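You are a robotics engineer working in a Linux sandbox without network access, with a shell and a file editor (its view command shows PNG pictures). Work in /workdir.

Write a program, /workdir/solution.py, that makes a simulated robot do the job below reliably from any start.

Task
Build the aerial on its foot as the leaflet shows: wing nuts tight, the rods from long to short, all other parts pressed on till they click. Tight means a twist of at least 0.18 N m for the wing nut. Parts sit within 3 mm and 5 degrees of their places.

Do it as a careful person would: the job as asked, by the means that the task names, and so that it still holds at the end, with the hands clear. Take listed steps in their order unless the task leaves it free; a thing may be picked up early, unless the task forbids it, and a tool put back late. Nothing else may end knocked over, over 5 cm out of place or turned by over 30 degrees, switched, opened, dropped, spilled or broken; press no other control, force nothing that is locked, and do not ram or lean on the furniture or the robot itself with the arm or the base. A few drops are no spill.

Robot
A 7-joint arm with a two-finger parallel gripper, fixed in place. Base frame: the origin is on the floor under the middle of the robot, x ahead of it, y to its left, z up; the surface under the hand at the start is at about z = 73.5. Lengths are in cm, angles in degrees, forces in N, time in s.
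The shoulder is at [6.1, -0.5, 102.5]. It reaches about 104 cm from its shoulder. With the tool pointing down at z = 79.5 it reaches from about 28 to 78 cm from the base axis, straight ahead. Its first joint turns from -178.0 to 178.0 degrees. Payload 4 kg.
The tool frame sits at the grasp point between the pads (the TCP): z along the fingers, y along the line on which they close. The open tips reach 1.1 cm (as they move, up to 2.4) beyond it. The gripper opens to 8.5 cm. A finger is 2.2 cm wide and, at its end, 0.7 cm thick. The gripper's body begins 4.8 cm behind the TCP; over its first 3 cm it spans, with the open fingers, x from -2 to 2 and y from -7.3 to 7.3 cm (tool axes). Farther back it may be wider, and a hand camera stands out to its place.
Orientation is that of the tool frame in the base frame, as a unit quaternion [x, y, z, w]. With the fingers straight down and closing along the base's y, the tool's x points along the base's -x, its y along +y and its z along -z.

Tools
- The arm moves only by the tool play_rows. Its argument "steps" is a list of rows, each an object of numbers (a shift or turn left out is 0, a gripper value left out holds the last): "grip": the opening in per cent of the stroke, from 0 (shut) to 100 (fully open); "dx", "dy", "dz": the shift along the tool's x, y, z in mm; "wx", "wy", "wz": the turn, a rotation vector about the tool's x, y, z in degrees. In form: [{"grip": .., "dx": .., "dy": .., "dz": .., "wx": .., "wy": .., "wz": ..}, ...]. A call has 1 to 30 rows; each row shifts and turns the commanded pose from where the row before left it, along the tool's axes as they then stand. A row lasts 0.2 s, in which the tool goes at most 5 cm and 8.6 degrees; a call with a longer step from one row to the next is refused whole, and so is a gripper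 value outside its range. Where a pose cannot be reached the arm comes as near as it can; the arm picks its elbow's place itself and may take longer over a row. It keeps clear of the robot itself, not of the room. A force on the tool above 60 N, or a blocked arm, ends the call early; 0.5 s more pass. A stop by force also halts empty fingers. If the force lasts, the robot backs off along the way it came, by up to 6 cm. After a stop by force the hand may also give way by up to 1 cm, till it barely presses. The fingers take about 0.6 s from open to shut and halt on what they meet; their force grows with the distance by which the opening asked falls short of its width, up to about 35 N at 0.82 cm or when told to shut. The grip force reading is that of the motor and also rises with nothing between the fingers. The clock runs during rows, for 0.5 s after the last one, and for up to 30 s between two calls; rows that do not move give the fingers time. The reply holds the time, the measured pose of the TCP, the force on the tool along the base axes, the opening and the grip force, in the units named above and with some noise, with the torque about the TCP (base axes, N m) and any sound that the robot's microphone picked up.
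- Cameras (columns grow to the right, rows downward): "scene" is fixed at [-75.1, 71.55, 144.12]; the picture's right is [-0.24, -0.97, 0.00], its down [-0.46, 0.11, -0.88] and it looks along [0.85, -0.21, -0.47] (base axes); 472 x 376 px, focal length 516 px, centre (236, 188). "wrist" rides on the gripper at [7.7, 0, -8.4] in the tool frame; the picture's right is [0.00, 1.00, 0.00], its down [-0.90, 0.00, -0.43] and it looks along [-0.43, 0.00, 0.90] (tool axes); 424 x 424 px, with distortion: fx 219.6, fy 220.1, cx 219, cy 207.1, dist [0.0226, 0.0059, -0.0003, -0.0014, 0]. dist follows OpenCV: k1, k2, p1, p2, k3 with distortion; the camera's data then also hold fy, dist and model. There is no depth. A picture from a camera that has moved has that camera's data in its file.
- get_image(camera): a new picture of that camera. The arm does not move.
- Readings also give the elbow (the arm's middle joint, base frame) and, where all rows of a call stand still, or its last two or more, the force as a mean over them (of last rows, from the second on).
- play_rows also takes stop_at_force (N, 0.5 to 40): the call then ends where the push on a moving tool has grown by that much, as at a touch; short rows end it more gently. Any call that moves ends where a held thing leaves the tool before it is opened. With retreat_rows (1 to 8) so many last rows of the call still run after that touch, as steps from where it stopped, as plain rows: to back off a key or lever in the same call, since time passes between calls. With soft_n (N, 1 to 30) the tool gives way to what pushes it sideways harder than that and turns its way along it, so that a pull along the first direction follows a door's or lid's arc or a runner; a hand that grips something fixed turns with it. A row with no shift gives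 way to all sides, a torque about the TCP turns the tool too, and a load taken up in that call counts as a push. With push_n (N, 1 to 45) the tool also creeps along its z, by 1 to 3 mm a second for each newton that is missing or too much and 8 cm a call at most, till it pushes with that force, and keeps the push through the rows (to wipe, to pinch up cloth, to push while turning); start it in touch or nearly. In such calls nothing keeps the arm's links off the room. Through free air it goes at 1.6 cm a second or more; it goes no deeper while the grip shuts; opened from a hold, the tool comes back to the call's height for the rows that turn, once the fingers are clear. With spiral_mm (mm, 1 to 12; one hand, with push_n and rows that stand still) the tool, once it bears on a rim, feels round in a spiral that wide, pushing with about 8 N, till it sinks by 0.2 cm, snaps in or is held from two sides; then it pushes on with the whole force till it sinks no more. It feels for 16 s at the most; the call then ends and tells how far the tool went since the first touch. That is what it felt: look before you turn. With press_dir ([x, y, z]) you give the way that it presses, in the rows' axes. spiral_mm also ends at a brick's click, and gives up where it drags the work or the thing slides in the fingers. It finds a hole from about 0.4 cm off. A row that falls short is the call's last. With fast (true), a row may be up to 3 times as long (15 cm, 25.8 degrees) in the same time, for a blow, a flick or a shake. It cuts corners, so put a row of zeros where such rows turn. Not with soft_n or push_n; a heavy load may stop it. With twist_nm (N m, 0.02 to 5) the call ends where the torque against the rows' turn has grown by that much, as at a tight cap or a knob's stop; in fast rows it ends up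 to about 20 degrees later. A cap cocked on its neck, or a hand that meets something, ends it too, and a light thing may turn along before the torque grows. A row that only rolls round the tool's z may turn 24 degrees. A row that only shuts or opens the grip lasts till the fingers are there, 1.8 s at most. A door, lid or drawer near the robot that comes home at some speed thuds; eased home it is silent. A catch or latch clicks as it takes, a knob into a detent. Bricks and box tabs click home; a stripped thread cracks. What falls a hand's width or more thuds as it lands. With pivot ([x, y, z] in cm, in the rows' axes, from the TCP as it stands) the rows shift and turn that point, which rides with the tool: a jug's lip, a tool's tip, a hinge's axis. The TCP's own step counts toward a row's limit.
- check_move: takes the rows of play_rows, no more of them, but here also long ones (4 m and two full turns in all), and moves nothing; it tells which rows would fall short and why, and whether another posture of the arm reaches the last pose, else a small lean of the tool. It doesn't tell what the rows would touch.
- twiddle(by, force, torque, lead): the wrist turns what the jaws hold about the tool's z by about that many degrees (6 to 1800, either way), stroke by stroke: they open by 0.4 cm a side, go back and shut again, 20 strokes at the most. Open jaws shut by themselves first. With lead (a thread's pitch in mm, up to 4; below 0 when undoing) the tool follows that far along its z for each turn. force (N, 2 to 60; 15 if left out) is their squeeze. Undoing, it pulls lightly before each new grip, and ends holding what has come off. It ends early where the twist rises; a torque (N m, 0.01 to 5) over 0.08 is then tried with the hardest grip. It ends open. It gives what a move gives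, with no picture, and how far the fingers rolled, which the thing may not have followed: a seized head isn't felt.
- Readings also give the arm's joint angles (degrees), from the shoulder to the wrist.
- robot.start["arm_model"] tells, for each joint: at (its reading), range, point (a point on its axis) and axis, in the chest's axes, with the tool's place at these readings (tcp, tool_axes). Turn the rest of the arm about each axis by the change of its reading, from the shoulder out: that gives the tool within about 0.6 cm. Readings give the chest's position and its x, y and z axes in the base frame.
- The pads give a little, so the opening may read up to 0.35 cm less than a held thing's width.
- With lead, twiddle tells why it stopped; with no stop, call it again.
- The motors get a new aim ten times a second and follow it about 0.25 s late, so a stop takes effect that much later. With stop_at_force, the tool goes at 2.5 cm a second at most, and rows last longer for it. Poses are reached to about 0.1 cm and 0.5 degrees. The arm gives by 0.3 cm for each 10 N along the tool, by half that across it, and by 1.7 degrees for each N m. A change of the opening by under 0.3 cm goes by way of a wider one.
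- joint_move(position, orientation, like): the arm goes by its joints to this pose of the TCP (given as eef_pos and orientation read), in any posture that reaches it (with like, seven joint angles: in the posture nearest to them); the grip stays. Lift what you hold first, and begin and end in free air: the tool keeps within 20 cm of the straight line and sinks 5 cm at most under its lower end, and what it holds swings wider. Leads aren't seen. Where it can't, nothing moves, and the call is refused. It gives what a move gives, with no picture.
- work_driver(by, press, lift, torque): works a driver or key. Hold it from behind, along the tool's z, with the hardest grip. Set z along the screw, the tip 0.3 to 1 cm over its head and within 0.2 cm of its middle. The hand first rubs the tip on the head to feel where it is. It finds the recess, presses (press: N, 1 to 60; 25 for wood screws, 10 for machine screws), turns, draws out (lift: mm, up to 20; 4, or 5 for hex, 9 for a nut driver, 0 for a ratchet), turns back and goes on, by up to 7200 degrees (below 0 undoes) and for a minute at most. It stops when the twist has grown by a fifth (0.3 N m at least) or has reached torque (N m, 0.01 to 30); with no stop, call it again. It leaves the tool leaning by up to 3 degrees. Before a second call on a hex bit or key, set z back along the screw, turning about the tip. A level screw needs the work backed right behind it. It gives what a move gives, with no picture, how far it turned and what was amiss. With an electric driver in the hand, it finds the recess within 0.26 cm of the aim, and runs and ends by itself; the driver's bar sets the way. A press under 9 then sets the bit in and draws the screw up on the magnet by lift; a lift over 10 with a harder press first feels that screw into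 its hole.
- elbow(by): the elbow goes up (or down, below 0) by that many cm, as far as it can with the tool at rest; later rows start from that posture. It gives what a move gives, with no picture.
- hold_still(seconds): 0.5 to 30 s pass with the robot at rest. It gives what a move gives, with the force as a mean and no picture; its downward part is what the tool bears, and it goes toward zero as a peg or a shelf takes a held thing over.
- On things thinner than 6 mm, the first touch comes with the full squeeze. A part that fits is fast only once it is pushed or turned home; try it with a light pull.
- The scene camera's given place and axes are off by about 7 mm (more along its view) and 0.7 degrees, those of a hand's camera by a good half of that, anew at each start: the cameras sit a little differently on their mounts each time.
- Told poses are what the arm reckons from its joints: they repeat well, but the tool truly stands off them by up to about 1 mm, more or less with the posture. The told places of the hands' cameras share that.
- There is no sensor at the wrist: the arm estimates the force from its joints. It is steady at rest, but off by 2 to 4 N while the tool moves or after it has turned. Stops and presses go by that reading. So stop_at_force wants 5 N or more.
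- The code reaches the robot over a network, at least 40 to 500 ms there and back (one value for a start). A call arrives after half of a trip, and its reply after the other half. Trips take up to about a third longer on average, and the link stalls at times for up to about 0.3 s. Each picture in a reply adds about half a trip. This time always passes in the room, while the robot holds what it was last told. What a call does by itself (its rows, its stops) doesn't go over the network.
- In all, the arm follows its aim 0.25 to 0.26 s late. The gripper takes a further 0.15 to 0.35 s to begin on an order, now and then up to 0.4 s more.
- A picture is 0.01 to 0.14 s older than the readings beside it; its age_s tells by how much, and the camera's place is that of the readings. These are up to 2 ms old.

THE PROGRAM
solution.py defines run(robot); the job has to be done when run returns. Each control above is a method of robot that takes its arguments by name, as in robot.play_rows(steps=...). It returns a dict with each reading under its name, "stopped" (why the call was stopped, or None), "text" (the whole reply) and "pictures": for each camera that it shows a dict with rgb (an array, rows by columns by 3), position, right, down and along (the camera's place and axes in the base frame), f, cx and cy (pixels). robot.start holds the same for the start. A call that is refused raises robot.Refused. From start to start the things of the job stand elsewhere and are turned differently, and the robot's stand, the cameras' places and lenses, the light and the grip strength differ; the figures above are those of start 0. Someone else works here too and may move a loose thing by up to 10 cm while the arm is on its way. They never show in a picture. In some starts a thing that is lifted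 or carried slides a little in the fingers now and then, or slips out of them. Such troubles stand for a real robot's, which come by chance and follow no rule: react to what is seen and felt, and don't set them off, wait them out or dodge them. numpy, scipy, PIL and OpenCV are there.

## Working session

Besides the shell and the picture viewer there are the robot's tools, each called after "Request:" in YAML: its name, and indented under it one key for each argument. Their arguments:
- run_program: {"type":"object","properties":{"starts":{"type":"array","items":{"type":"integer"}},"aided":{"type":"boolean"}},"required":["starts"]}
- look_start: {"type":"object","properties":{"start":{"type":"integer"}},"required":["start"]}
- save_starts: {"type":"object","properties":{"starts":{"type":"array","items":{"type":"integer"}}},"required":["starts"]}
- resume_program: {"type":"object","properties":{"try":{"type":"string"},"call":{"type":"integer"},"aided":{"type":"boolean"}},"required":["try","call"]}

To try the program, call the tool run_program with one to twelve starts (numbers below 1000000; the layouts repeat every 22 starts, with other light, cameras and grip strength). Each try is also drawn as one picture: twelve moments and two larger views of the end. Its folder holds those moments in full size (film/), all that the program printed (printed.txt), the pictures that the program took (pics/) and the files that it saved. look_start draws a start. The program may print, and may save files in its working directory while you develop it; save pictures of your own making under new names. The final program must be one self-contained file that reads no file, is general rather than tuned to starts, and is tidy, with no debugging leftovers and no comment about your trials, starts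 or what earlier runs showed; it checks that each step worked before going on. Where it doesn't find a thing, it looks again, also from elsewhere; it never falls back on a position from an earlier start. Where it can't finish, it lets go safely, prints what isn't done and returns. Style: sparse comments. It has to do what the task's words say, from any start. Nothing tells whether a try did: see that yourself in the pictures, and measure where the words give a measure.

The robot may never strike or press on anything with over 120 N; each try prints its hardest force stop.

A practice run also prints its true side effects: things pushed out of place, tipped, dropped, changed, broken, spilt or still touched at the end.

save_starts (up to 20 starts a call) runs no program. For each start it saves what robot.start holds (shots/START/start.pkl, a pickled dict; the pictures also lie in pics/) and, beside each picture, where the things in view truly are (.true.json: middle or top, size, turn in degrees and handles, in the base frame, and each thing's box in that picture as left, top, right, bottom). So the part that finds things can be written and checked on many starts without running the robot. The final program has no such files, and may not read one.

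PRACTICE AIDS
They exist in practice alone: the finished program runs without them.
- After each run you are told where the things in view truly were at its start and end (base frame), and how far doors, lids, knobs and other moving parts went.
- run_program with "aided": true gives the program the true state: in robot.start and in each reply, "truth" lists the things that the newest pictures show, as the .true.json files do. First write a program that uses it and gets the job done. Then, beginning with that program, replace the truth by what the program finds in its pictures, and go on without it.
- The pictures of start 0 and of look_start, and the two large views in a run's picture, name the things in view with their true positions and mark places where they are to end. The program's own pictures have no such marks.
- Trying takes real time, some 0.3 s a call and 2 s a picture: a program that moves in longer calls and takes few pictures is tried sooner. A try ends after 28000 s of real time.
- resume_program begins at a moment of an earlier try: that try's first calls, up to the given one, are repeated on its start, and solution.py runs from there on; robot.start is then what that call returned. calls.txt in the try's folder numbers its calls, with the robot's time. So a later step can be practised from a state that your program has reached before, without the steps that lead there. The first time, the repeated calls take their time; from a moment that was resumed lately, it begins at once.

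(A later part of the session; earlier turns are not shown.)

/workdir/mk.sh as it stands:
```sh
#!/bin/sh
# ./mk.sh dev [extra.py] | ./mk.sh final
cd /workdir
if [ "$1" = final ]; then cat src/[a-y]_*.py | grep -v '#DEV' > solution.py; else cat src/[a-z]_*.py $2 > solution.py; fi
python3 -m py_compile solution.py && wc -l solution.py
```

```bash
cd /workdir && cat src/z_dev.py && cat ex/x7.py && cat dev/hs.py dev/sm.sh && cat dev/p2.py dev/p1.py dev/util.py dev/ed.py; ls; ls runs 2>/dev/null | tail -20
```

```text
import os, pickle, time, traceback
NM={'saddle':'boom saddle','boom':'aerial boom','clamp plate':'clamp plate','wing nut':'wing nut','dipole':'dipole loop','balun':'balun block','cover':'dipole cover','reflector':'reflector rod','long rod':'long director rod','medium rod':'medium director rod','short rod':'short director rod'}
HT={'saddle':1.5,'boom':1.5,'clamp plate':.9,'wing nut':1.8,'dipole':2.5,'balun':2,'cover':1.5}
class DEV: resume=None; now=[]; truth=[]; t=0; n=0; out=None; job=None
def delta(T): return np.r_[T[:3,3],rotation_of(T)]
def show(a):
    if isinstance(a,Part):
        name=NM[a.kind.name] if a.kind else 'aerial foot'
        c=apply(a.pose,[-1.07*(a.kind is boom),0,HT.get(a.kind.name,2.2)/2 if a.kind else 5.45])
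        s='<%s %.2f (%.1f,%.1f) t%.0f'%(a.kind.name[:6] if a.kind else 'foot',a.score,*c[:2],angle(a.pose[:3,2],Z))
        T=[t for t in DEV.truth if t['name']==name]
        if T:
            t=min(T,key=lambda t:round(norm(c-t['centre'])/3)); e=c-t['centre']
            s+=' e%.2f,%.2f,%.2f y%.0f'%(*e,wrap(bearing(a.pose[:3,0])-t['yaw'],180))+(' T%d'%t['tilt'] if t['tilt'] else '')
        return s+'>'
    if isinstance(a,np.ndarray): return '['+' '.join(('%.2f'%v if abs(v)<10 else '%.0f'%v).replace('0.','.') for v in a)+']'
    if isinstance(a,float): return '%.2f'%a
    return str(a)[:110]
def log(*a):
    s='%4.0f #%d '%(DEV.t,DEV.n-1)+' '.join(show(x) for x in a)
    if DEV.out: DEV.out.write(s+'\n'); DEV.out.flush()
    elif os.environ.get('LOG'): print(s)
def state(job):
    b=job.bench; f=lambda L:[(p.kind.name,p.pose,p.score) for p in L]
    return dict(level=b.level,foot=None if b.foot is None else b.foot.copy(),board=b.board,leaflet=b.leaflet,mounted=f(b.mounted),loose=f(b.loose),carried=f(b.carried),seat=job.arm.camera.seat,white=job.arm.camera.white,hold=job.grasp and (job.grasp.hold,job.grasp.width))
class Spy:
    def __init__(s,r): s.r=r; s.start=DEV.resume[0] if DEV.resume else r.start; pickle.dump(dict(s.start),open('start.pk','wb')); s.Refused=r.Refused; s.calls=open('calls.log','w'); s.w=r.start['width']
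    def __getattr__(s,name):
        def f(**k):
            r=getattr(s.r,name)(**k)
            if name=='get_image':
                T=r.get('truth') or []
                DEV.truth=T+[t for t in DEV.truth if t not in T][:40]
                d=dict(r['pictures']['wrist'],truth=T,width=s.w,t=DEV.t,state=state(DEV.job),tool=told_place(r['pictures']['wrist'])@inv(DEV.job.arm.eye)); DEV.n+=1
                with open('shots.pk','ab') as o: pickle.dump(d,o)
            else:
                DEV.t=r['time']; s.w=r['width']; DEV.now=r.get('truth') or []
                o={a:b for a,b in k.items() if a not in('steps','position','orientation','like')}
                print(r['time'],name,len(k.get('steps',[])),k.get('steps',[{}])[0].get('grip',''),o or '',r['eef_pos'],'F',r['contact_force'],'T',r['torque'],'w',r['width'],r['gripper_force'],'j',[round(v) for v in r['joint angles']],r.get('heard',''),(r['stopped'] or '')[:70],'REACH' if 'out of reach' in r['text'] else '',file=s.calls,flush=True)
                if r.get('heard') and r['heard']!='snap': log('HEARD',r['heard'])
            return r
        return f
_init=Job.__init__
def _spy_init(s,r):
    _init(s,r); DEV.job=s
    if DEV.resume:
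        st=DEV.resume[1]; b=s.bench; s.arm.reading=r.r.start; s.arm.aim=s.arm.pose
        s.arm.camera.seat,s.arm.camera.white=st['seat'],st['white']
        for k in ('level','foot','board','leaflet'): setattr(b,k,st[k])
        for k in ('mounted','loose','carried'): setattr(b,k,[Part({k.name:k for k,_ in LEAFLET}[n],T,sc) for n,T,sc in st[k]])
        if len(b.mounted)>5: s.tight=[p for p in b.mounted if p.kind is nut]
        s.grasp=st['hold'] and Grasp(*st['hold']); s.get_bearings=s.survey=lambda:None
Job.__init__=_spy_init
_run=run
def run(robot):
    DEV.out=open('log.txt','w')
    try: _run(Spy(robot))
    except Exception: log('CRASH'); DEV.out.write(traceback.format_exc()); print('CRASH')
    import resource
    log('END cpu',time.process_time(),'MB',resource.getrusage(0).ru_maxrss//1000)
_hover,_next,_persist=Job.hover,Job.next_step,Job.persist
class H: done=set(); rng=None; kinds=None
def where(self,kind):
    F=inv(self.bench.foot); out=[]
    for t in DEV.truth:
        if t['name']==NM[kind.name]:
            c=apply(F,t['centre'])
            if all(norm(c-o[0])>.3 for o in out): out.append((c,t['tilt'],wrap(t['yaw']-bearing(self.bench.foot[:3,0]),180)))
    return ' '.join('(%.1f,%.1f,%.1f t%d y%d)'%(*c,t,y) for c,t,y in out[:3])
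def hover(self,T):
    b,arm=self.bench,self.arm
    if H.rng is None: H.rng=np.random.default_rng(int(abs(arm.camera.seat[0])*1e6))
    if b.carried and b.todo[0] not in H.done:
        H.done.add(b.todo[0]); kind=b.todo[0][0]
        if H.kinds is None or kind in H.kinds:
            share=H.rng.choice([0,.5,.8,.9,.95,1]); A=self.plan.above(b.foot@T,self.load)
            V=between(arm.pose,A,share); V[:2,3]+=H.rng.normal(0,.6,2)
            if share: self.travel(V if arm.posture(V) is not None else moved_to(A,V[:3,3]))
            arm.grip(arm.width+.6); log('DROP',kind.name,share,apply(inv(b.foot),arm.pose[:3,3])); raise Trouble('dropped')
    return _hover(self,T)
def persist(self,step,*a):
    try: return _persist(self,step,*a)
    except Trouble:
        if step.__name__!='next_step' or not self.bench.todo: raise
        e=self.bench.todo[0]; log('FAIL',e[0].name); log('AT',where(self,e[0]))
        if e[0] in (saddle,boom,plate,nut): raise
        for k,p in list(LEAFLET):
            if (k,p)==e or e[0] is dipole and k in (balun,cover): LEAFLET.remove((k,p))
Job.hover,Job.persist=hover,persist
import sys,glob,re
for d in sorted(glob.glob('/workdir/runs/%s_*'%sys.argv[1])):
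    L=open(d+'/log.txt').read().split('\n'); print('==',d.split('/')[-1],sum('MOUNTED' in l for l in L),L[-2][:40],*open(d+'/printed.txt').read().split('\n')[-3:])
    s=''
    for l in L:
        w=l.split()
        if len(w)<3: continue
        if w[2]=='DROP': s+=' %s DROP %s %s'%(w[1],w[3],re.sub(r'\.\d+','',l[l.index('['):])); seen=0
        elif w[2]=='take': s+=' %s%s'%('M' if ' mount ' in l else 'm',(re.search(r' T(\d+)>',l) or [0,''])[1])
        elif w[2]=='TROUBLE' and w[3]!='dropped':
            t=' !'+' '.join(x for x in w[3:] if x!='the')[:38]+';'
            s+='+' if s.rstrip('+').endswith(t) else t
        elif w[2] in('pressed','CRASH','slack'): s+=' '+w[2]
        elif w[2]=='MOUNTED':
            if '!' in s or len(sys.argv)>2 or s.count('m')>4 or 'pressed' in s: print(s,'OK')
            s=''
        elif w[2]=='AT': print(s,'FAIL',*w[3:]); s=''
    if s: print(s)
#!/bin/sh
for d in /workdir/runs/$1_*; do echo "== $(basename $d) $(grep -c MOUNTED $d/log.txt) $(tail -1 $d/log.txt) $(tail -2 $d/printed.txt | tr '\n' ' ')"; grep -E "TROUBLE|HEARD|TIGHT|slack|snug|pressed|CRASH|Error|refused| rim " $d/log.txt | cut -c1-${2:-110}; done
exec(open('/workdir/dev/util.py').read())
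R=records('022_start4'); rng=np.random.default_rng(int(sys.argv[1])); kinds=[k for k,_ in LEAFLET]
for kind in eval(sys.argv[3]):
  for up in kind.rests:
    out=[]; t0=time.time()
    for trial in range(4):
        cam,b=restore(R[20]); b.loose=[]; b.carried=[]; b.mounted=finished_aerial(kinds.index(kind)); arm=Arm(FakeRobot); pl=Planner(arm,b)
        while True:
            c=(rng.uniform(-20,20),rng.uniform(-4,4),0) if sys.argv[2]=='u' else (rng.uniform(-40,40),rng.uniform(-18,14),0)
            P=b.foot@pose(c,rng.uniform(0,360)*Z)@upended(up); P=raised(P,b.level-lowest(P@kind.shape.solids)); p=Part(kind,P)
            if gap(p.boxes,b.fixtures())>.1: break
        s=''
        for _ in range(4):
            b.loose=[p]
            if pl.direct(p,p): s+='ok'; break
            g=pl.for_moving(p)
            if not g: s+='NOGRASP(%.0f,%.0f)'%c[:2]; break
            b.loose=[]
            try: P=pl.free_place(kind,g)
            except Trouble: s+='NOPLACE'; break
            s+='w%.1f %.0f>%.0f t%.0f,'%(g.width,angle((p.pose@g.hold)[:3,2],-Z),angle((P@g.hold)[:3,2],-Z),angle(P[:3,2],Z))
            P=P@turn(swing(max(kind.ups,key=P[2,:3].dot),P[2,:3])); p=Part(kind,raised(P,b.level-lowest(P@kind.shape.solids)))
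        out.append(s)
    print(kind.name[:5],up.round(1),'%.0fs'%(time.time()-t0),' | '.join(out),flush=True)
exec(open('/workdir/dev/util.py').read())
import json
INV={v:KINDS[k] for k,v in NM.items()}
for i in map(int,sys.argv[1:]):
    T=[]
    for c in('scene','wrist'):
        for x in json.load(open(f'/workdir/shots/{i}/pics/000_{c}.true.json'))['things']:
            if not any(x['centre']==y['centre'] for y in T): T.append(x)
    b=Bench(); b.foot=tpose(T[0]); b.board=b.foot@box((-43,-22.5,-1.1),(43,15.5,0)); b.leaflet=[[b.foot@pose(19*Y,-28*X)@box((-22,0,-1),(22,15,30))]]
    for t in T[1:]:
        if t['name'] in INV:
            P=tpose(t); k=INV[t['name']]
            if t['tilt']>60: P=P@turn(round(t['tilt']/90)*90*Y); P=raised(P,t['foot_top_z'][0]-lowest(P@k.shape.solids))
            elif t['tilt']>5: continue
            b.loose.append(Part(k,P))
    arm=Arm(FakeRobot); pl=Planner(arm,b); out=[]; t0=time.time()
    def goto(T,load):
        try:
            r=pl.route(T,load)
            if len(r)>1: out.append('detour%d'%len(r))
        except Trouble: out.append('NOWAY'); return
        arm.reading=dict(arm.reading,**{'eef_pos':T[:3,3],'orientation':Rotation.from_matrix(T[:3,:3]).as_quat(),'joint angles':r[-1][1],'width':3.})
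    def fetch(p,g):
        T=p.pose@g.hold; load=joined([g.hand(0),inv(T)@p.boxes]); goto(pl.lookout(T),g.hand(0)); goto(pl.above(T,load),g.hand(0)); b.loose.remove(p); return load
    def move(p):
        t=time.time(); g=pl.for_moving(p)
        if not g: out.append('NOGRASP '+p.kind.name); b.loose.remove(p); return
        load=fetch(p,g); P=pl.free_place(p.kind,g); goto(pl.above(P@g.hold,load),load)
        out.append('%s w%.1f s%.0f>%.0f t%.0f (%.0f,%.0f) %.1fs'%(p.kind.name[:4],g.width,angle((p.pose@g.hold)[:3,2],-Z),angle((P@g.hold)[:3,2],-Z),angle(P[:3,2],Z),*(inv(b.foot)@P)[:2,3],time.time()-t))
        P=P@turn(swing(np.round(P[2,:3]),P[2,:3])); b.loose.append(Part(p.kind,raised(P,b.level-lowest(P@p.kind.shape.solids))))
    kinds=[k for k,_ in LEAFLET]
    for kind,place in LEAFLET:
        if kind is boom:
            for p in list(b.loose):
                A=finished_aerial(kinds.index(p.kind)+kinds.count(p.kind)-1)
                if gap(raised(p.boxes,7),b.aerial(A),10.)<9 and p.kind is not boom and not pl.direct(p,p,A,1.2): move(p)
            out.append('|')
        for _ in range(4):
            c=[p for p in b.loose if p.kind is kind]
            if not c: break
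            p=min(c,key=lambda p:norm(p.middle-arm.shoulder)); g=pl.direct(p,p)
            if g:
                load=fetch(p,g); S=max([pose(place,y*Z) for y in {boom:(0,),nut:(90,270)}.get(kind,(0,180))],key=lambda S:(S@g.hold)[:3,0]@(-1,1,0))
                goto(pl.above(b.foot@S@g.hold,load),load); break
            move(p)
        b.mounted.append(Part(kind,pose(place)))
    print(i,'%.0fs'%(time.time()-t0),'; '.join(out))
import pickle,os,sys,time
os.environ['OMP_NUM_THREADS']='1';os.environ['OPENBLAS_NUM_THREADS']='1'
import glob
for f in sorted(glob.glob('/workdir/src/[a-z]_*.py')): exec(compile(open(f).read(),f,'exec'))
np.set_printoptions(precision=3,suppress=True,linewidth=170)
def loadshots(run,cam):
    out=[]
    for d in pickle.load(open('/workdir/runs/'+run+'/shots.pkl','rb')):
        if d['rgb'].shape[0]!=424: continue
        T=pose(d['p']); T[:3,:3]=d['R']
        s=Shot(d,cam,T,hand_boxes(d['width'])[:-3]); s.tag=d['tag']; s.truth=d['truth']; s.tool=T; s.width=d['width']; out.append(s)
    return out
def tile(ims,cols,out='/workdir/v/a.png'):
    ims=list(ims)
    while len(ims)%cols: ims.append(ims[0]*0)
    cv2.imwrite(out,np.vstack([np.hstack(ims[i:i+cols]) for i in range(0,len(ims),cols)]))
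def overlay(o,size=100,px=300,c=None,text='',more=()):
    s=o.shot; z=px/size
    if c is None: c=np.median(o.pixels,0) if len(o.pixels) else np.array([212,212])
    c=np.clip(np.round(c).astype(int)-size//2,0,424-size)
    im=cv2.resize((255*(s.rgb[c[1]:c[1]+size,c[0]:c[0]+size,::-1].clip(0,255)/255)**.7).astype(np.uint8),(px,px),interpolation=cv2.INTER_CUBIC)
    for q in (o,*more):
      for p,w in zip((q.pixels-c+.5)*z-.5,q.support): cv2.circle(im,tuple(int(v) for v in p.round()),1,(0,255,0) if w>.45 else (255,0,255),-1)
    cv2.putText(im,text or s.tag,(3,14),0,.45,(0,255,255),1)
    return im
SH={'aerial foot':FOOT,'boom saddle':SADDLE,'aerial boom':BOOM,'clamp plate':PLATE,'wing nut':NUT,'dipole loop':DIPOLE,'balun block':BALUN,'dipole cover':COVER,'reflector rod':rod_shape(25),'long director rod':rod_shape(18),'medium director rod':rod_shape(15.5),'short director rod':rod_shape(13)}
def tpose(t):
    T=pose(t['centre'][:2]+[t['foot_top_z'][0]],t['yaw']*Z)
    return T@pose(1.07*X) if t['name']=='aerial boom' else T
def brief(T): return np.r_[T[:3,3],bearing(T[:3,0]),angle(T[:3,2],Z)].round(2).tolist()
def autocal(cam,S):
    T=[tpose(t) for s in S for t in s.truth if t['name']=='aerial foot'][0]
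    cam.white=np.median(sample(S[0].rgb,S[0].project(apply(T,circle(40)*9))[None])[0],0)
    for rnd in range(2):
        fs=[Fit(FOOT,slid(FOOT,T,s,1.2)[1],[s],LEVEL) for s in S]
        T=calibrate(cam,T,[f.lines[0] for f in fs if f.score>.5])
    return T
NM={'saddle':'boom saddle','boom':'aerial boom','clamp plate':'clamp plate','wing nut':'wing nut','dipole':'dipole loop','balun':'balun block','cover':'dipole cover','reflector':'reflector rod','long rod':'long director rod','medium rod':'medium director rod','short rod':'short director rod'}
def judge(p,truth):
    c=[t for t in truth if t['name']==NM[p.kind.name]]
    if not c: return 99,0,0
    def ctr(t): return apply(p.pose,[-1.07*(p.kind is boom),0,t['size'][2]/2])
    t=min(c,key=lambda t:norm(ctr(t)-t['centre']))
    return round(float(norm(ctr(t)-t['centre'])),2),round(float(angle(p.pose[:3,2],Z))),t['tilt']

KINDS={k.name:k for k,_ in LEAFLET}
def records(run):
    f=open(glob.glob('/workdir/runs/'+run+'/shots.pk')[0],'rb'); out=[]
    while True:
        try: out.append(pickle.load(f))
        except EOFError: return out
def restore(d):
    s=d['state']; cam=Camera(); cam.seat=s['seat'].copy(); cam.white=s['white']; b=Bench()
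    for k in ('level','foot','board','leaflet'): setattr(b,k,s[k])
    for k in ('mounted','loose','carried'): setattr(b,k,[Part(KINDS[n],T,sc) for n,T,sc in s[k]])
    DEV.truth=d['truth']
    return cam,b
class FakeRobot: start=pickle.load(open('/workdir/shots/0/start.pkl','rb'))
ARM=Arm(FakeRobot)
def mkshot(d,cam):
    s=Shot(d,cam,d.get('tool',told_place(d)@inv(ARM.eye)),hand_boxes(d['width'])[:-3],[T@KINDS[n].shape.solids for n,T,_ in d['state']['carried']]); s.tag='%.0f'%d['t']; s.truth=d['truth']; return s
def ed(f,*pairs):
    p='/workdir/src/'+f; s=open(p).read()
    for a,b in zip(pairs[::2],pairs[1::2]):
        if isinstance(a,tuple):
            assert s.count(a[0])==1,(s.count(a[0]),a[0]); i=s.index(a[0]); j=s.index(a[1],i+len(a[0])) if a[1] else len(s); s=s[:i]+b+s[j:]
        else:
            assert s.count(a)==1,(s.count(a),a); s=s.replace(a,b)
    open(p,'w').write(s)
__pycache__
dev
ex
mk.sh
pics
runs
sheet.py
shots
solution.py
src
src_bak_a
start0
tab.py
v
021_start17
021_start20
021_start3
021_start8
022_start2
022_start4
022_start5
022_start6
022_start7
022_start9
023_start6
023_start9
024_start6
024_start9
025_start10
025_start12
025_start14
025_start18
025_start19
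025_start6
```

```bash
cd /workdir && sed -i 's/pl.lookout(T)/pl.lookouts(T)[0]/' dev/p1.py && (timeout 550 python3 dev/p1.py 6 10 12 14 15 > /tmp/a.txt 2>&1 & timeout 550 python3 dev/p1.py 16 18 19 21 > /tmp/b.txt 2>&1; wait; cat /tmp/a.txt /tmp/b.txt | cut -c1-400)
```

```text
6 21s balu w1.9 s10>10 t0 (-27,4) 0.7s; cove w3.6 s0>0 t0 (30,-12) 1.0s; long w1.8 s0>0 t0 (27,6) 3.9s; medi w1.8 s0>0 t0 (20,-4) 5.8s; |; refl w1.8 s10>10 t0 (-32,-4) 3.0s; medi w0.7 s27>27 t0 (27,-10) 4.6s; shor w0.7 s9>9 t0 (32,4) 1.2s
10 16s clam w2.2 s0>0 t0 (35,-15) 0.9s; balu w1.9 s0>0 t0 (-27,-7) 1.0s; cove w3.6 s0>0 t0 (-27,6) 0.9s; long w1.8 s0>0 t0 (-30,-15) 3.5s; medi w1.8 s0>0 t0 (25,-10) 4.3s; |; dipo w3.6 s10>10 t0 (-37,1) 3.7s; shor w0.7 s18>18 t0 (32,1) 1.0s
12 23s clam w2.2 s0>0 t0 (27,-15) 0.8s; cove w3.6 s0>0 t0 (-27,-12) 1.0s; long w1.8 s0>0 t0 (-30,12) 4.4s; medi w1.8 s0>0 t0 (20,-4) 5.1s; |; wing w1.4 s20>20 t0 (15,-15) 0.4s; long w1.8 s10>10 t0 (35,-15) 2.9s; medi w0.7 s33>33 t0 (22,-12) 4.8s; medi w1.8 s20>20 t0 (22,-12) 2.4s; shor w0.7 s27>27 t0 (27,-2) 1.1s
14 16s long w1.8 s0>0 t0 (35,-15) 3.4s; medi w1.8 s0>0 t0 (-27,-15) 4.6s; |; wing w3.0 s10>10 t0 (17,-15) 0.7s; refl w1.8 s10>10 t0 (-32,4) 4.4s; balu w1.9 s0>0 t0 (-32,4) 0.8s; shor w1.8 s20>20 t0 (32,-4) 1.2s
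15 11s clam w2.2 s0>0 t0 (-27,-10) 1.0s; cove w3.6 s0>0 t0 (-27,4) 1.1s; long w1.8 s20>20 t0 (35,-15) 2.3s; medi w1.8 s0>0 t0 (-35,-15) 4.2s; |; medi w1.8 s20>20 t0 (22,-12) 1.5s; shor w1.8 s30>30 t0 (30,-4) 0.9s
16 25s wing w3.0 s0>0 t0 (27,-15) 0.9s; balu w1.9 s0>0 t0 (-27,-15) 0.9s; cove w3.6 s0>0 t0 (-22,4) 2.3s; long w1.8 s0>0 t0 (40,-15) 3.6s; medi w1.8 s0>0 t0 (20,-4) 5.1s; |; cove w4.6 s50>50 t0 (-32,-7) 1.1s; long w1.8 s10>10 t0 (35,-15) 2.9s; medi w0.7 s29>29 t0 (22,-12) 4.2s; medi w1.8 s30>30 t0 (22,-12) 1.3s; shor w1.8 s20>20 t0 (30,-4) 1.8s
18 9s clam w2.2 s0>0 t0 (30,-15) 0.9s; balu w1.9 s0>0 t0 (-27,4) 1.7s; cove w3.6 s0>0 t0 (-27,-15) 1.4s; medi w1.8 s0>0 t0 (25,9) 4.8s; |
19 17s dipo w3.6 s10>10 t0 (-32,-2) 3.5s; cove w3.6 s0>0 t0 (-27,-15) 1.2s; long w1.8 s0>0 t0 (35,-15) 4.6s; medi w1.8 s0>0 t0 (25,9) 4.7s; |; refl w0.7 s13>13 t0 (-32,-2) 2.3s
21 20s clam w2.2 s0>0 t0 (27,-15) 0.9s; long w1.8 s0>0 t0 (-27,-15) 3.9s; medi w1.8 s0>0 t0 (20,-4) 5.5s; |; dipo w0.6 s0>0 t0 (-40,1) 1.6s; long w0.7 s21>21 t0 (12,-15) 1.4s; medi w0.7 s9>9 t0 (22,-12) 4.3s; shor w1.8 s10>10 t0 (32,-2) 2.0s
```

```bash
cd /workdir && ./mk.sh dev && du -sh runs && df -h /workdir | tail -1
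```

```text
1968 solution.py
2.7G	runs
/dev/vda        252G  4.2G   77G   6% /
```

Request:
run_program:
  starts: [28,32,34,36,37,38,40,41,43]
  aided: true

```text
start 28: the program ran to its end; ended at 1649 s after 838 calls; force stops 0; side effects: none; picture: runs/026_start28/film.png
truly, at the start (base frame, cm): aerial foot middle [42.9, 40.1, 80.0], turned -45.0 degrees; boom saddle middle [31.6, 47.9, 75.3], turned -45.0 degrees; aerial boom middle [32.9, 30.3, 75.3], turned -45.0 degrees; clamp plate middle [52.5, 48.7, 75.0], turned 65.0 degrees; wing nut middle [20.8, 48.7, 75.5], turned 84.0 degrees; wing nut middle [61.8, 40.8, 75.5], turned 6.0 degrees; reflector rod middle [10.6, 73.0, 74.6], turned 155.0 degrees; dipole loop middle [12.8, 57.1, 75.8], turned -45.0 degrees; balun block middle [32.4, 67.5, 75.6], turned -165.0 degrees; dipole cover middle [37.6, 57.3, 75.3], turned 34.0 degrees; long director rod middle [67.1, 11.7, 75.7], turned -45.0 degrees; long director rod middle [63.7, 23.6, 75.7], turned -45.0 degrees; medium director rod middle [56.9, 21.9, 75.7], turned -45.0 degrees; medium director rod middle [68.8, 18.5, 75.7], turned -45.0 degrees; short director rod middle [73.9, 13.4, 75.7], turned -45.0 degrees; short director rod middle [80.3, 7.4, 74.6], turned -175.0 degrees
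truly, at the end (base frame, cm): aerial foot middle [42.9, 40.1, 80.0], turned -46.0 degrees; boom saddle middle [42.9, 40.2, 81.9], turned -46.0 degrees; aerial boom middle [42.2, 41.0, 82.7], turned -45.0 degrees; clamp plate middle [43.0, 40.1, 83.9], turned 134.0 degrees; wing nut middle [41.1, 38.4, 85.3], turned -171.0 degrees; wing nut middle [44.7, 41.9, 85.3], turned -32.0 degrees; reflector rod middle [28.9, 54.4, 83.8], turned 135.0 degrees; dipole loop middle [32.9, 50.3, 83.9], turned -45.0 degrees; dipole cover middle [32.9, 50.3, 86.0], turned 135.0 degrees; long director rod middle [36.8, 46.4, 83.8], turned -45.0 degrees; long director rod middle [39.7, 43.5, 83.8], turned -45.0 degrees; medium director rod middle [46.2, 36.9, 83.8], turned -45.0 degrees; medium director rod middle [49.3, 33.8, 83.8], turned -45.0 degrees; short director rod middle [52.4, 30.7, 83.8], turned -45.0 degrees; short director rod middle [55.5, 27.6, 83.8], turned 135.0 degrees; beige work board middle [40.4, 37.6, 74.0], turned -45.0 degrees
Not mounted: nothing.
Wing nuts tight: 2 of 2. Clicks missing: 0.

start 32: the program ran to its end; ended at 1058 s after 647 calls; force stops 0; side effects: none; picture: runs/026_start32/film.png
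truly, at the start (base frame, cm): aerial foot middle [46.4, 36.6, 80.0], turned -45.0 degrees; boom saddle middle [35.1, 44.3, 75.3], turned -45.0 degrees; aerial boom middle [36.5, 26.7, 75.3], turned -45.0 degrees; clamp plate middle [54.2, 25.3, 75.0], turned -45.0 degrees; wing nut middle [48.2, 51.2, 75.5], turned 66.0 degrees; wing nut middle [38.8, 14.1, 75.5], turned 12.0 degrees; reflector rod middle [12.6, 70.9, 74.6], turned 162.0 degrees; dipole loop middle [27.1, 69.9, 75.8], turned -42.0 degrees; balun block middle [45.9, 56.9, 75.6], turned -33.0 degrees; dipole cover middle [40.3, 58.8, 75.3], turned 53.0 degrees; long director rod middle [72.8, -1.3, 74.6], turned 40.0 degrees; long director rod middle [67.2, 20.0, 75.7], turned -45.0 degrees; medium director rod middle [60.5, 18.3, 75.7], turned -45.0 degrees; medium director rod middle [72.3, 14.9, 75.7], turned -45.0 degrees; short director rod middle [84.6, 7.8, 74.6], turned -1.0 degrees; short director rod middle [65.5, 13.2, 75.7], turned -45.0 degrees
truly, at the end (base frame, cm): aerial foot middle [46.5, 36.6, 80.0], turned -46.0 degrees; boom saddle middle [46.5, 36.6, 81.9], turned -45.0 degrees; aerial boom middle [45.6, 37.4, 82.7], turned -45.0 degrees; clamp plate middle [46.5, 36.6, 83.9], turned -46.0 degrees; wing nut middle [48.2, 38.3, 85.3], turned -57.0 degrees; wing nut middle [44.7, 34.8, 85.3], turned 7.0 degrees; reflector rod middle [32.2, 50.7, 83.8], turned 135.0 degrees; dipole loop middle [36.3, 46.6, 83.9], turned -45.0 degrees; dipole cover middle [36.3, 46.6, 86.0], turned -45.0 degrees; long director rod middle [43.2, 39.9, 83.8], turned 135.0 degrees; long director rod middle [40.2, 42.8, 83.8], turned -45.0 degrees; medium director rod middle [49.7, 33.4, 83.8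], turned -45.0 degrees; medium director rod middle [52.8, 30.3, 83.8], turned -45.0 degrees; short director rod middle [59.1, 24.1, 83.8], turned -45.0 degrees; short director rod middle [56.0, 27.2, 83.8], turned -45.0 degrees; beige work board middle [44.0, 34.1, 74.0], turned -45.0 degrees
truly, parts that move: brown mailer left front ear turns from 90 (shut) to 0 (open) degrees: -0 at the start, -0 to -0 on the way, -0 at the end; brown mailer right front ear turns from 90 (shut) to 0 (open) degrees: -0 at the start, -0 to -0 on the way, -0 at the end
Trouble: the saddle is not where it was seen.
Trouble: the wing nut has slid in the fingers.
Not mounted: nothing.
Wing nuts tight: 2 of 2. Clicks missing: 0.

start 34: the program ran to its end; ended at 1198 s after 653 calls; force stops 0; side effects: none; picture: runs/026_start34/film.png
truly, at the start (base frame, cm): aerial foot middle [53.5, 22.4, 80.0], turned -45.0 degrees; boom saddle middle [42.2, 30.2, 75.3], turned -45.0 degrees; aerial boom middle [43.6, 12.6, 75.3], turned -45.0 degrees; clamp plate middle [61.3, 11.1, 75.0], turned -45.0 degrees; wing nut middle [40.7, 6.0, 75.5], turned -63.0 degrees; wing nut middle [84.6, -11.6, 74.4], turned 11.0 degrees; reflector rod middle [23.9, 52.6, 75.7], turned -42.0 degrees; dipole loop middle [25.7, 43.0, 75.8], turned -51.0 degrees; balun block middle [16.2, 52.1, 74.5], turned 81.0 degrees; dipole cover middle [49.5, 44.0, 75.3], turned 160.0 degrees; long director rod middle [77.7, -6.0, 75.7], turned -45.0 degrees; long director rod middle [74.3, 5.9, 75.7], turned -45.0 degrees; medium director rod middle [67.5, 4.2, 75.7], turned -45.0 degrees; medium director rod middle [82.2, 14.1, 75.7], turned -137.0 degrees; short director rod middle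 [92.1, 1.3, 75.7], turned 24.0 degrees; short director rod middle [72.6, -0.9, 75.7], turned -45.0 degrees
truly, at the end (base frame, cm): aerial foot middle [53.5, 22.4, 80.0], turned -46.0 degrees; boom saddle middle [53.6, 22.4, 81.9], turned -46.0 degrees; aerial boom middle [52.8, 23.2, 82.7], turned -46.0 degrees; clamp plate middle [53.5, 22.3, 83.9], turned -46.0 degrees; wing nut middle [51.7, 20.6, 85.3], turned 10.0 degrees; wing nut middle [55.3, 24.1, 85.3], turned -36.0 degrees; reflector rod middle [39.6, 36.7, 83.8], turned -46.0 degrees; dipole loop middle [43.6, 32.5, 83.9], turned -45.0 degrees; dipole cover middle [43.6, 32.5, 86.0], turned 134.0 degrees; long director rod middle [50.4, 25.7, 83.8], turned -45.0 degrees; long director rod middle [47.4, 28.7, 83.8], turned -45.0 degrees; medium director rod middle [56.8, 19.1, 83.8], turned -45.0 degrees; medium director rod middle [59.9, 15.9, 83.8], turned -45.0 degrees; short director rod middle [66.0, 9.7, 83.8], turned 135.0 degrees; short director rod middle [62.9, 12.8, 83.8], turned -45.0 degrees; beige work board middle [51.0, 19.9, 74.0], turned -45.0 degrees
Trouble: the fingers missed the wing nut.
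Not mounted: nothing.
Wing nuts tight: 2 of 2. Clicks missing: 0.

start 36: the program ran to its end; ended at 910 s after 570 calls; force stops 0; side effects: none; picture: runs/026_start36/film.png
truly, at the start (base frame, cm): aerial foot middle [50.0, 33.0, 80.0], turned -45.0 degrees; boom saddle middle [53.7, 46.8, 75.3], turned 44.0 degrees; aerial boom middle [40.0, 23.2, 75.3], turned -45.0 degrees; clamp plate middle [63.2, 30.4, 75.0], turned -46.0 degrees; wing nut middle [26.4, 26.5, 75.5], turned -168.0 degrees; wing nut middle [72.8, 29.2, 75.5], turned 161.0 degrees; reflector rod middle [30.5, 67.8, 75.7], turned 134.0 degrees; dipole loop middle [26.6, 56.4, 75.8], turned -45.0 degrees; balun block middle [22.0, 68.4, 74.5], turned 12.0 degrees; dipole cover middle [14.6, 64.3, 74.2], turned 29.0 degrees; long director rod middle [74.2, 4.6, 75.7], turned -45.0 degrees; long director rod middle [70.8, 16.5, 75.7], turned -45.0 degrees; medium director rod middle [64.0, 14.8, 75.7], turned -45.0 degrees; medium director rod middle [75.9, 11.4, 75.7], turned -45.0 degrees; short director rod middle [83.9, -3.1, 74.6], turned -110.0 degrees; short director rod middle [69.1, 9.7, 75.7], turned -45.0 degrees
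truly, at the end (base frame, cm): aerial foot middle [50.0, 33.1, 80.0], turned -45.0 degrees; boom saddle middle [50.0, 33.1, 81.9], turned -46.0 degrees; aerial boom middle [49.3, 33.8, 82.7], turned -46.0 degrees; clamp plate middle [50.0, 33.1, 83.9], turned -47.0 degrees; wing nut middle [48.2, 31.3, 85.3], turned -139.0 degrees; wing nut middle [51.8, 34.8, 85.3], turned 121.0 degrees; reflector rod middle [36.1, 47.4, 83.8], turned 134.0 degrees; dipole loop middle [40.1, 43.2, 83.9], turned -45.0 degrees; dipole cover middle [40.1, 43.2, 86.0], turned -46.0 degrees; long director rod middle [46.8, 36.3, 83.8], turned -46.0 degrees; long director rod middle [43.9, 39.4, 83.8], turned -46.0 degrees; medium director rod middle [53.3, 29.8, 83.8], turned -45.0 degrees; medium director rod middle [56.3, 26.6, 83.8], turned -46.0 degrees; short director rod middle [62.5, 20.3, 83.8], turned -46.0 degrees; short director rod middle [59.4, 23.5, 83.8], turned -46.0 degrees; beige work board middle [47.5, 30.6, 74.0], turned -45.0 degrees
Not mounted: nothing.
Wing nuts tight: 2 of 2. Clicks missing: 0.

start 37: the program ran to its end; ended at 1015 s after 639 calls; force stops 0; side effects: none; picture: runs/026_start37/film.png
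truly, at the start (base frame, cm): aerial foot middle [53.5, 29.5, 80.0], turned -45.0 degrees; boom saddle middle [42.2, 37.3, 75.3], turned -45.0 degrees; aerial boom middle [43.5, 19.7, 75.3], turned -45.0 degrees; clamp plate middle [61.3, 18.2, 75.0], turned -45.0 degrees; wing nut middle [52.7, 44.9, 75.5], turned 42.0 degrees; wing nut middle [74.2, 21.8, 75.5], turned -62.0 degrees; reflector rod middle [27.3, 63.3, 75.7], turned 146.0 degrees; dipole loop middle [30.9, 56.9, 75.8], turned 131.0 degrees; balun block middle [56.8, 41.6, 75.6], turned -136.0 degrees; dipole cover middle [41.3, 49.4, 75.3], turned -140.0 degrees; long director rod middle [74.0, -7.1, 75.7], turned 15.0 degrees; long director rod middle [82.9, 19.6, 75.7], turned 138.0 degrees; medium director rod middle [67.5, 11.3, 75.7], turned -45.0 degrees; medium director rod middle [86.6, -6.5, 74.6], turned 57.0 degrees; short director rod middle [92.2, 2.7, 74.6], turned 84.0 degrees; short director rod middle [72.6, 6.2, 75.7], turned -45.0 degrees
truly, at the end (base frame, cm): aerial foot middle [53.5, 29.5, 80.0], turned -46.0 degrees; boom saddle middle [53.6, 29.5, 81.9], turned -45.0 degrees; aerial boom middle [52.8, 30.3, 82.7], turned -45.0 degrees; clamp plate middle [53.5, 29.5, 83.9], turned -47.0 degrees; wing nut middle [51.7, 27.8, 85.3], turned -6.0 degrees; wing nut middle [55.3, 31.3, 85.3], turned -36.0 degrees; reflector rod middle [39.4, 43.6, 83.8], turned 135.0 degrees; dipole loop middle [43.5, 39.6, 83.9], turned 135.0 degrees; dipole cover middle [43.5, 39.6, 86.0], turned 134.0 degrees; long director rod middle [50.3, 32.8, 83.8], turned 135.0 degrees; long director rod middle [47.3, 35.7, 83.8], turned 135.0 degrees; medium director rod middle [56.8, 26.3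, 83.8], turned -44.0 degrees; medium director rod middle [59.9, 23.2, 83.8], turned 135.0 degrees; short director rod middle [66.2, 17.0, 83.8], turned 135.0 degrees; short director rod middle [63.0, 20.1, 83.8], turned -45.0 degrees; beige work board middle [51.0, 27.0, 74.0], turned -45.0 degrees
Trouble: the reflector is not where it was seen.
Not mounted: nothing.
Wing nuts tight: 2 of 2. Clicks missing: 0.

start 38: the program ran to its end; ended at 1064 s after 634 calls; force stops 0; side effects: none; picture: runs/026_start38/film.png
truly, at the start (base frame, cm): aerial foot middle [53.5, 29.5, 80.0], turned -45.0 degrees; boom saddle middle [42.2, 37.3, 75.3], turned -45.0 degrees; aerial boom middle [43.5, 19.7, 75.3], turned -45.0 degrees; clamp plate middle [41.4, 11.3, 75.0], turned 35.0 degrees; wing nut middle [67.9, 21.5, 75.5], turned 168.0 degrees; wing nut middle [66.2, 34.5, 75.5], turned 81.0 degrees; reflector rod middle [21.3, 54.7, 75.7], turned -30.0 degrees; dipole loop middle [30.2, 52.8, 75.8], turned -45.0 degrees; balun block middle [53.1, 49.6, 75.6], turned 19.0 degrees; dipole cover middle [40.6, 49.8, 75.3], turned 179.0 degrees; long director rod middle [77.7, 1.1, 75.7], turned -45.0 degrees; long director rod middle [74.3, 13.0, 75.7], turned -45.0 degrees; medium director rod middle [67.5, 11.3, 75.7], turned -45.0 degrees; medium director rod middle [91.4, -2.2, 74.6], turned 111.0 degrees; short director rod middle [82.2, 10.4, 75.7], turned -45.0 degrees; short director rod middle [72.6, 6.2, 75.7], turned -45.0 degrees
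truly, at the end (base frame, cm): aerial foot middle [53.5, 29.5, 80.0], turned -45.0 degrees; boom saddle middle [53.5, 29.5, 81.9], turned -45.0 degrees; aerial boom middle [52.8, 30.4, 82.7], turned -45.0 degrees; clamp plate middle [53.6, 29.6, 83.9], turned 134.0 degrees; wing nut middle [51.7, 27.8, 85.3], turned 16.0 degrees; wing nut middle [55.3, 31.3, 85.3], turned 143.0 degrees; reflector rod middle [39.4, 43.7, 83.8], turned -45.0 degrees; dipole loop middle [43.5, 39.6, 83.9], turned -45.0 degrees; dipole cover middle [43.5, 39.6, 86.0], turned 135.0 degrees; long director rod middle [50.3, 32.8, 83.8], turned -45.0 degrees; long director rod middle [47.3, 35.8, 83.8], turned -45.0 degrees; medium director rod middle [56.8, 26.3, 83.8], turned -45.0 degrees; medium director rod middle [59.9, 23.2, 83.8], turned 135.0 degrees; short director rod middle [66.2, 17.0, 83.8], turned -45.0 degrees; short director rod middle [63.1, 20.1, 83.8], turned -45.0 degrees; beige work board middle [51.0, 27.0, 74.0], turned -45.0 degrees
Trouble: the fingers missed the saddle.
Not mounted: nothing.
Wing nuts tight: 2 of 2. Clicks missing: 0.

start 40: the program ran to its end; ended at 943 s after 570 calls; force stops 0; side effects: none; picture: runs/026_start40/film.png
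truly, at the start (base frame, cm): aerial foot middle [48.7, 3.0, 80.0], turned -90.0 degrees; boom saddle middle [46.2, 16.5, 75.3], turned -90.0 degrees; aerial boom middle [34.7, 3.1, 75.3], turned -90.0 degrees; clamp plate middle [46.2, -10.5, 75.0], turned -90.0 degrees; wing nut middle [63.2, 24.7, 75.5], turned 86.0 degrees; wing nut middle [58.5, -11.0, 75.5], turned -101.0 degrees; reflector rod middle [53.4, 42.5, 75.7], turned 97.0 degrees; dipole loop middle [48.7, 36.0, 75.8], turned -90.0 degrees; balun block middle [60.7, 9.4, 75.6], turned -61.0 degrees; dipole cover middle [60.6, 18.4, 75.3], turned -9.0 degrees; long director rod middle [45.7, -34.2, 75.7], turned -90.0 degrees; long director rod middle [63.3, -5.4, 75.7], turned -1.0 degrees; medium director rod middle [45.7, -19.8, 75.7], turned -90.0 degrees; medium director rod middle [48.3, -29.6, 75.7], turned -82.0 degrees; short director rod middle [48.0, -46.0, 74.6], turned -2.0 degrees; short director rod middle [54.8, -47.1, 74.6], turned -21.0 degrees
truly, at the end (base frame, cm): aerial foot middle [48.7, 3.0, 80.0], turned -91.0 degrees; boom saddle middle [48.8, 3.0, 81.9], turned -91.0 degrees; aerial boom middle [48.8, 4.0, 82.7], turned -90.0 degrees; clamp plate middle [48.7, 3.0, 83.9], turned 88.0 degrees; wing nut middle [51.2, 3.0, 85.3], turned 89.0 degrees; wing nut middle [46.2, 3.1, 85.3], turned -34.0 degrees; reflector rod middle [48.9, 22.9, 83.8], turned 90.0 degrees; dipole loop middle [48.9, 17.1, 83.9], turned -90.0 degrees; dipole cover middle [48.9, 17.1, 86.0], turned -90.0 degrees; long director rod middle [48.8, 11.7, 83.8], turned -90.0 degrees; long director rod middle [48.8, 7.5, 83.8], turned 90.0 degrees; medium director rod middle [48.8, -6.1, 83.8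], turned -90.0 degrees; medium director rod middle [48.8, -1.7, 83.8], turned -90.0 degrees; short director rod middle [48.7, -10.5, 83.8], turned 90.0 degrees; short director rod middle [48.7, -14.9, 83.8], turned 90.0 degrees; beige work board middle [45.2, 3.0, 74.0], turned -90.0 degrees
Not mounted: nothing.
Wing nuts tight: 2 of 2. Clicks missing: 0.

start 41: the program ran to its end; ended at 1157 s after 662 calls; force stops 0; side effects: none; picture: runs/026_start41/film.png
truly, at the start (base frame, cm): aerial foot middle [32.3, 43.6, 80.0], turned -45.0 degrees; boom saddle middle [26.4, 59.3, 75.3], turned 168.0 degrees; aerial boom middle [22.3, 33.8, 75.3], turned -45.0 degrees; clamp plate middle [65.6, 25.3, 75.0], turned -133.0 degrees; wing nut middle [11.2, 53.2, 75.5], turned 144.0 degrees; wing nut middle [30.2, 65.6, 75.5], turned 35.0 degrees; reflector rod middle [5.1, 81.5, 74.6], turned 141.0 degrees; dipole loop middle [21.0, 74.2, 75.8], turned 132.0 degrees; balun block middle [7.6, 39.6, 75.6], turned -115.0 degrees; dipole cover middle [21.3, 65.2, 75.3], turned -168.0 degrees; long director rod middle [56.5, 15.2, 75.7], turned -45.0 degrees; long director rod middle [53.1, 27.1, 75.7], turned -45.0 degrees; medium director rod middle [46.3, 25.4, 75.7], turned -45.0 degrees; medium director rod middle [71.5, 18.5, 74.6], turned 125.0 degrees; short director rod middle [65.5, 9.4, 74.6], turned 52.0 degrees; short director rod middle [51.4, 20.3, 75.7], turned -45.0 degrees
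truly, at the end (base frame, cm): aerial foot middle [32.3, 43.7, 80.0], turned -46.0 degrees; boom saddle middle [32.3, 43.8, 81.9], turned 134.0 degrees; aerial boom middle [31.5, 44.6, 82.7], turned -45.0 degrees; clamp plate middle [32.3, 43.7, 83.9], turned -47.0 degrees; wing nut middle [30.5, 41.9, 85.3], turned -178.0 degrees; wing nut middle [34.1, 45.4, 85.3], turned -53.0 degrees; reflector rod middle [18.3, 58.1, 83.8], turned 135.0 degrees; dipole loop middle [22.4, 53.9, 83.9], turned 134.0 degrees; dipole cover middle [22.4, 53.9, 86.0], turned 133.0 degrees; long director rod middle [26.1, 50.1, 83.8], turned -45.0 degrees; long director rod middle [29.1, 47.1, 83.8], turned -45.0 degrees; medium director rod middle [35.5, 40.5, 83.8], turned -46.0 degrees; medium director rod middle [38.6, 37.4, 83.8], turned 135.0 degrees; short director rod middle [44.8, 31.1, 83.8], turned 134.0 degrees; short director rod middle [41.7, 34.3, 83.8], turned -45.0 degrees; beige work board middle [29.8, 41.2, 74.0], turned -45.0 degrees
Trouble: the foot does not stay put.
Trouble: the foot does not stay put.
Not mounted: nothing.
Wing nuts tight: 2 of 2. Clicks missing: 0.

start 43: the program ran to its end; ended at 1032 s after 634 calls; force stops 0; side effects: none; picture: runs/026_start43/film.png
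truly, at the start (base frame, cm): aerial foot middle [50.0, 26.0, 80.0], turned -45.0 degrees; boom saddle middle [40.1, 49.5, 75.3], turned -19.0 degrees; aerial boom middle [40.0, 16.1, 75.3], turned -45.0 degrees; clamp plate middle [57.8, 14.7, 75.0], turned -45.0 degrees; wing nut middle [52.9, 41.6, 75.5], turned 61.0 degrees; wing nut middle [46.4, 42.4, 75.5], turned -130.0 degrees; reflector rod middle [21.0, 43.9, 75.7], turned -55.0 degrees; dipole loop middle [16.5, 56.5, 74.8], turned 143.0 degrees; balun block middle [37.2, 55.5, 75.6], turned 78.0 degrees; dipole cover middle [26.0, 20.4, 75.3], turned 36.0 degrees; long director rod middle [89.1, -0.8, 74.6], turned 151.0 degrees; long director rod middle [70.8, 9.4, 75.7], turned -45.0 degrees; medium director rod middle [64.0, 7.7, 75.7], turned -45.0 degrees; medium director rod middle [71.4, -11.5, 75.7], turned -95.0 degrees; short director rod middle [79.8, 5.5, 75.7], turned 131.0 degrees; short director rod middle [69.1, 2.6, 75.7], turned -45.0 degrees
truly, at the end (base frame, cm): aerial foot middle [50.0, 25.9, 80.0], turned -47.0 degrees; boom saddle middle [49.9, 25.9, 81.9], turned -47.0 degrees; aerial boom middle [49.1, 26.7, 82.7], turned -47.0 degrees; clamp plate middle [50.0, 25.9, 83.9], turned -48.0 degrees; wing nut middle [51.8, 27.6, 85.3], turned 121.0 degrees; wing nut middle [48.1, 24.2, 85.3], turned 26.0 degrees; reflector rod middle [36.2, 40.5, 83.8], turned -47.0 degrees; dipole loop middle [40.1, 36.3, 83.9], turned 134.0 degrees; dipole cover middle [40.1, 36.3, 86.0], turned -47.0 degrees; long director rod middle [46.7, 29.3, 83.8], turned 133.0 degrees; long director rod middle [43.8, 32.3, 83.8], turned -47.0 degrees; medium director rod middle [53.0, 22.6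, 83.8], turned -47.0 degrees; medium director rod middle [56.0, 19.4, 83.8], turned -46.0 degrees; short director rod middle [62.1, 13.0, 83.8], turned 134.0 degrees; short director rod middle [59.1, 16.2, 83.8], turned -47.0 degrees; beige work board middle [47.5, 23.5, 74.0], turned -45.0 degrees
Trouble: the fingers missed the medium rod.
Trouble: a part has come loose under the cover.
Not mounted: nothing.
Wing nuts tight: 2 of 2. Clicks missing: 0.
```

```bash
cd /workdir && dev/sm.sh 026 | cut -c1-150
```

```text
== 026_start28 15 1648 #187 END cpu 188.54 MB 245 Not mounted: nothing. Wing nuts tight: 2 of 2. Clicks missing: 0. 
1152 #122 TIGHT 12 [.00 .50 1.20 1.00 1.00 1.00 1.20 1.70 2.60 .00 7.10 16] 1.84
1199 #123 TIGHT 16 [.30 2.50 4.20 4.40 5.10 5.70 6.30 6.20 6.90 11 11 13 12 15] 1.84
== 026_start32 15 1058 #128 END cpu 50.18 MB 246 Not mounted: nothing. Wing nuts tight: 2 of 2. Clicks missing: 0. 
  87 #17 TROUBLE the saddle is not where it was seen
 488 #61 TROUBLE the wing nut has slid in the fingers
 688 #67 TIGHT 17 [.90 1.10 .80 .80 1.20 2.20 7.20 7.00 8.10 9.00 11 12 14 23] 2.15
 726 #68 TIGHT 19 [6.10 6.10 6.10 6.10 10 9.50 10 11 11 11 11 13 14 14] 1.92
== 026_start34 15 1198 #129 END cpu 76.61 MB 252 Not mounted: nothing. Wing nuts tight: 2 of 2. Clicks missing: 0. 
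 506 #52 TROUBLE the fingers missed the wing nut
 737 #62 TIGHT 15 [1.00 1.10 1.00 .80 1.10 .60 1.60 3.30 4.30 5.30 8.60 8.70 14 16] 2.13
 779 #63 TIGHT 19 [4.40 4.80 5.40 5.50 6.10 6.60 8.40 7.70 8.90 9.10 9.80 11 12 17] 2.19
== 026_start36 15  910 #113 END cpu 43.20 MB 242 Not mounted: nothing. Wing nuts tight: 2 of 2. Clicks missing: 0. 
 567 #52 TIGHT 17 [1.10 1.00 .70 1.10 1.30 2.90 4.90 5.80 7.30 9.30 10 12 14 17] 1.92
 594 #53 TIGHT 14 [.00 .00 5.70 5.60 6.20 6.70 7.40 7.30 9.10 8.70 9.80 12 12 18] 1.97
== 026_start37 15 1015 #132 END cpu 44.77 MB 248 Not mounted: nothing. Wing nuts tight: 2 of 2. Clicks missing: 0. 
 577 #54 TIGHT 15 [.80 .60 .90 .90 .40 1.10 1.40 4.30 3.80 7.10 6.80 8.50 15 16] 2.04
 614 #55 TIGHT 19 [4.40 4.50 6.90 7.00 6.60 7.40 8.00 9.10 12 12 12 13 15 16] 2.00
 646 #61 TROUBLE the reflector is not where it was seen
 745 #77 HEARD pop
 759 #81 pressed cover 0.18 [0.5, 3.3, 1.8] 0
== 026_start38 15 1063 #126 END cpu 53.84 MB 248 Not mounted: nothing. Wing nuts tight: 2 of 2. Clicks missing: 0. 
  94 #16 TROUBLE the fingers missed the saddle
 654 #61 TIGHT 15 [.00 .00 .00 .00 .00 .00 1.70 2.90 5.10 6.20 7.40 9.70 11 17] 2.03
 693 #62 TIGHT 18 [4.40 4.60 4.60 5.00 5.40 5.70 6.20 8.00 7.90 8.40 10 11 11 19] 2.13
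== 026_start40 15  943 #110 END cpu 44.76 MB 250 Not mounted: nothing. Wing nuts tight: 2 of 2. Clicks missing: 0. 
 606 #56 TIGHT 15 [1.00 .70 .70 1.00 .70 .00 1.20 .20 3.80 8.50 7.50 9.40 14 19] 2.07
 648 #57 TIGHT 18 [3.90 4.30 4.40 5.40 5.60 7.90 8.20 8.00 9.00 9.10 9.10 12 12 12] 1.92
== 026_start41 15 1156 #138 END cpu 53.35 MB 245 Not mounted: nothing. Wing nuts tight: 2 of 2. Clicks missing: 0. 
 656 #56 TIGHT 15 [.90 .90 1.30 .80 1.30 .80 1.00 .00 .00 12 11 12 14 16] 2.08
 702 #57 TIGHT 20 [6.00 8.40 7.90 8.30 8.50 8.40 9.40 10 10 12 12 13 14 15] 2.04
1003 #107 TROUBLE the foot does not stay put
1042 #116 TROUBLE the foot does not stay put
== 026_start43 15 1032 #126 END cpu 56.05 MB 247 Not mounted: nothing. Wing nuts tight: 2 of 2. Clicks missing: 0. 
 124 #22 TROUBLE the fingers missed the medium rod
 593 #53 TIGHT 17 [.00 .90 .60 .70 1.60 2.40 4.60 5.60 7.40 9.70 10 12 13 20] 1.95
 625 #54 TIGHT 17 [7.10 7.00 7.30 7.30 6.80 8.00 7.50 8.00 9.10 8.80 10 13 13 13] 1.91
 758 #77 HEARD pop
 758 #77 TROUBLE a part has come loose under the cover
 786 #81 pressed balun 0.04 [0.9, 0.1, 0.4] 0
```

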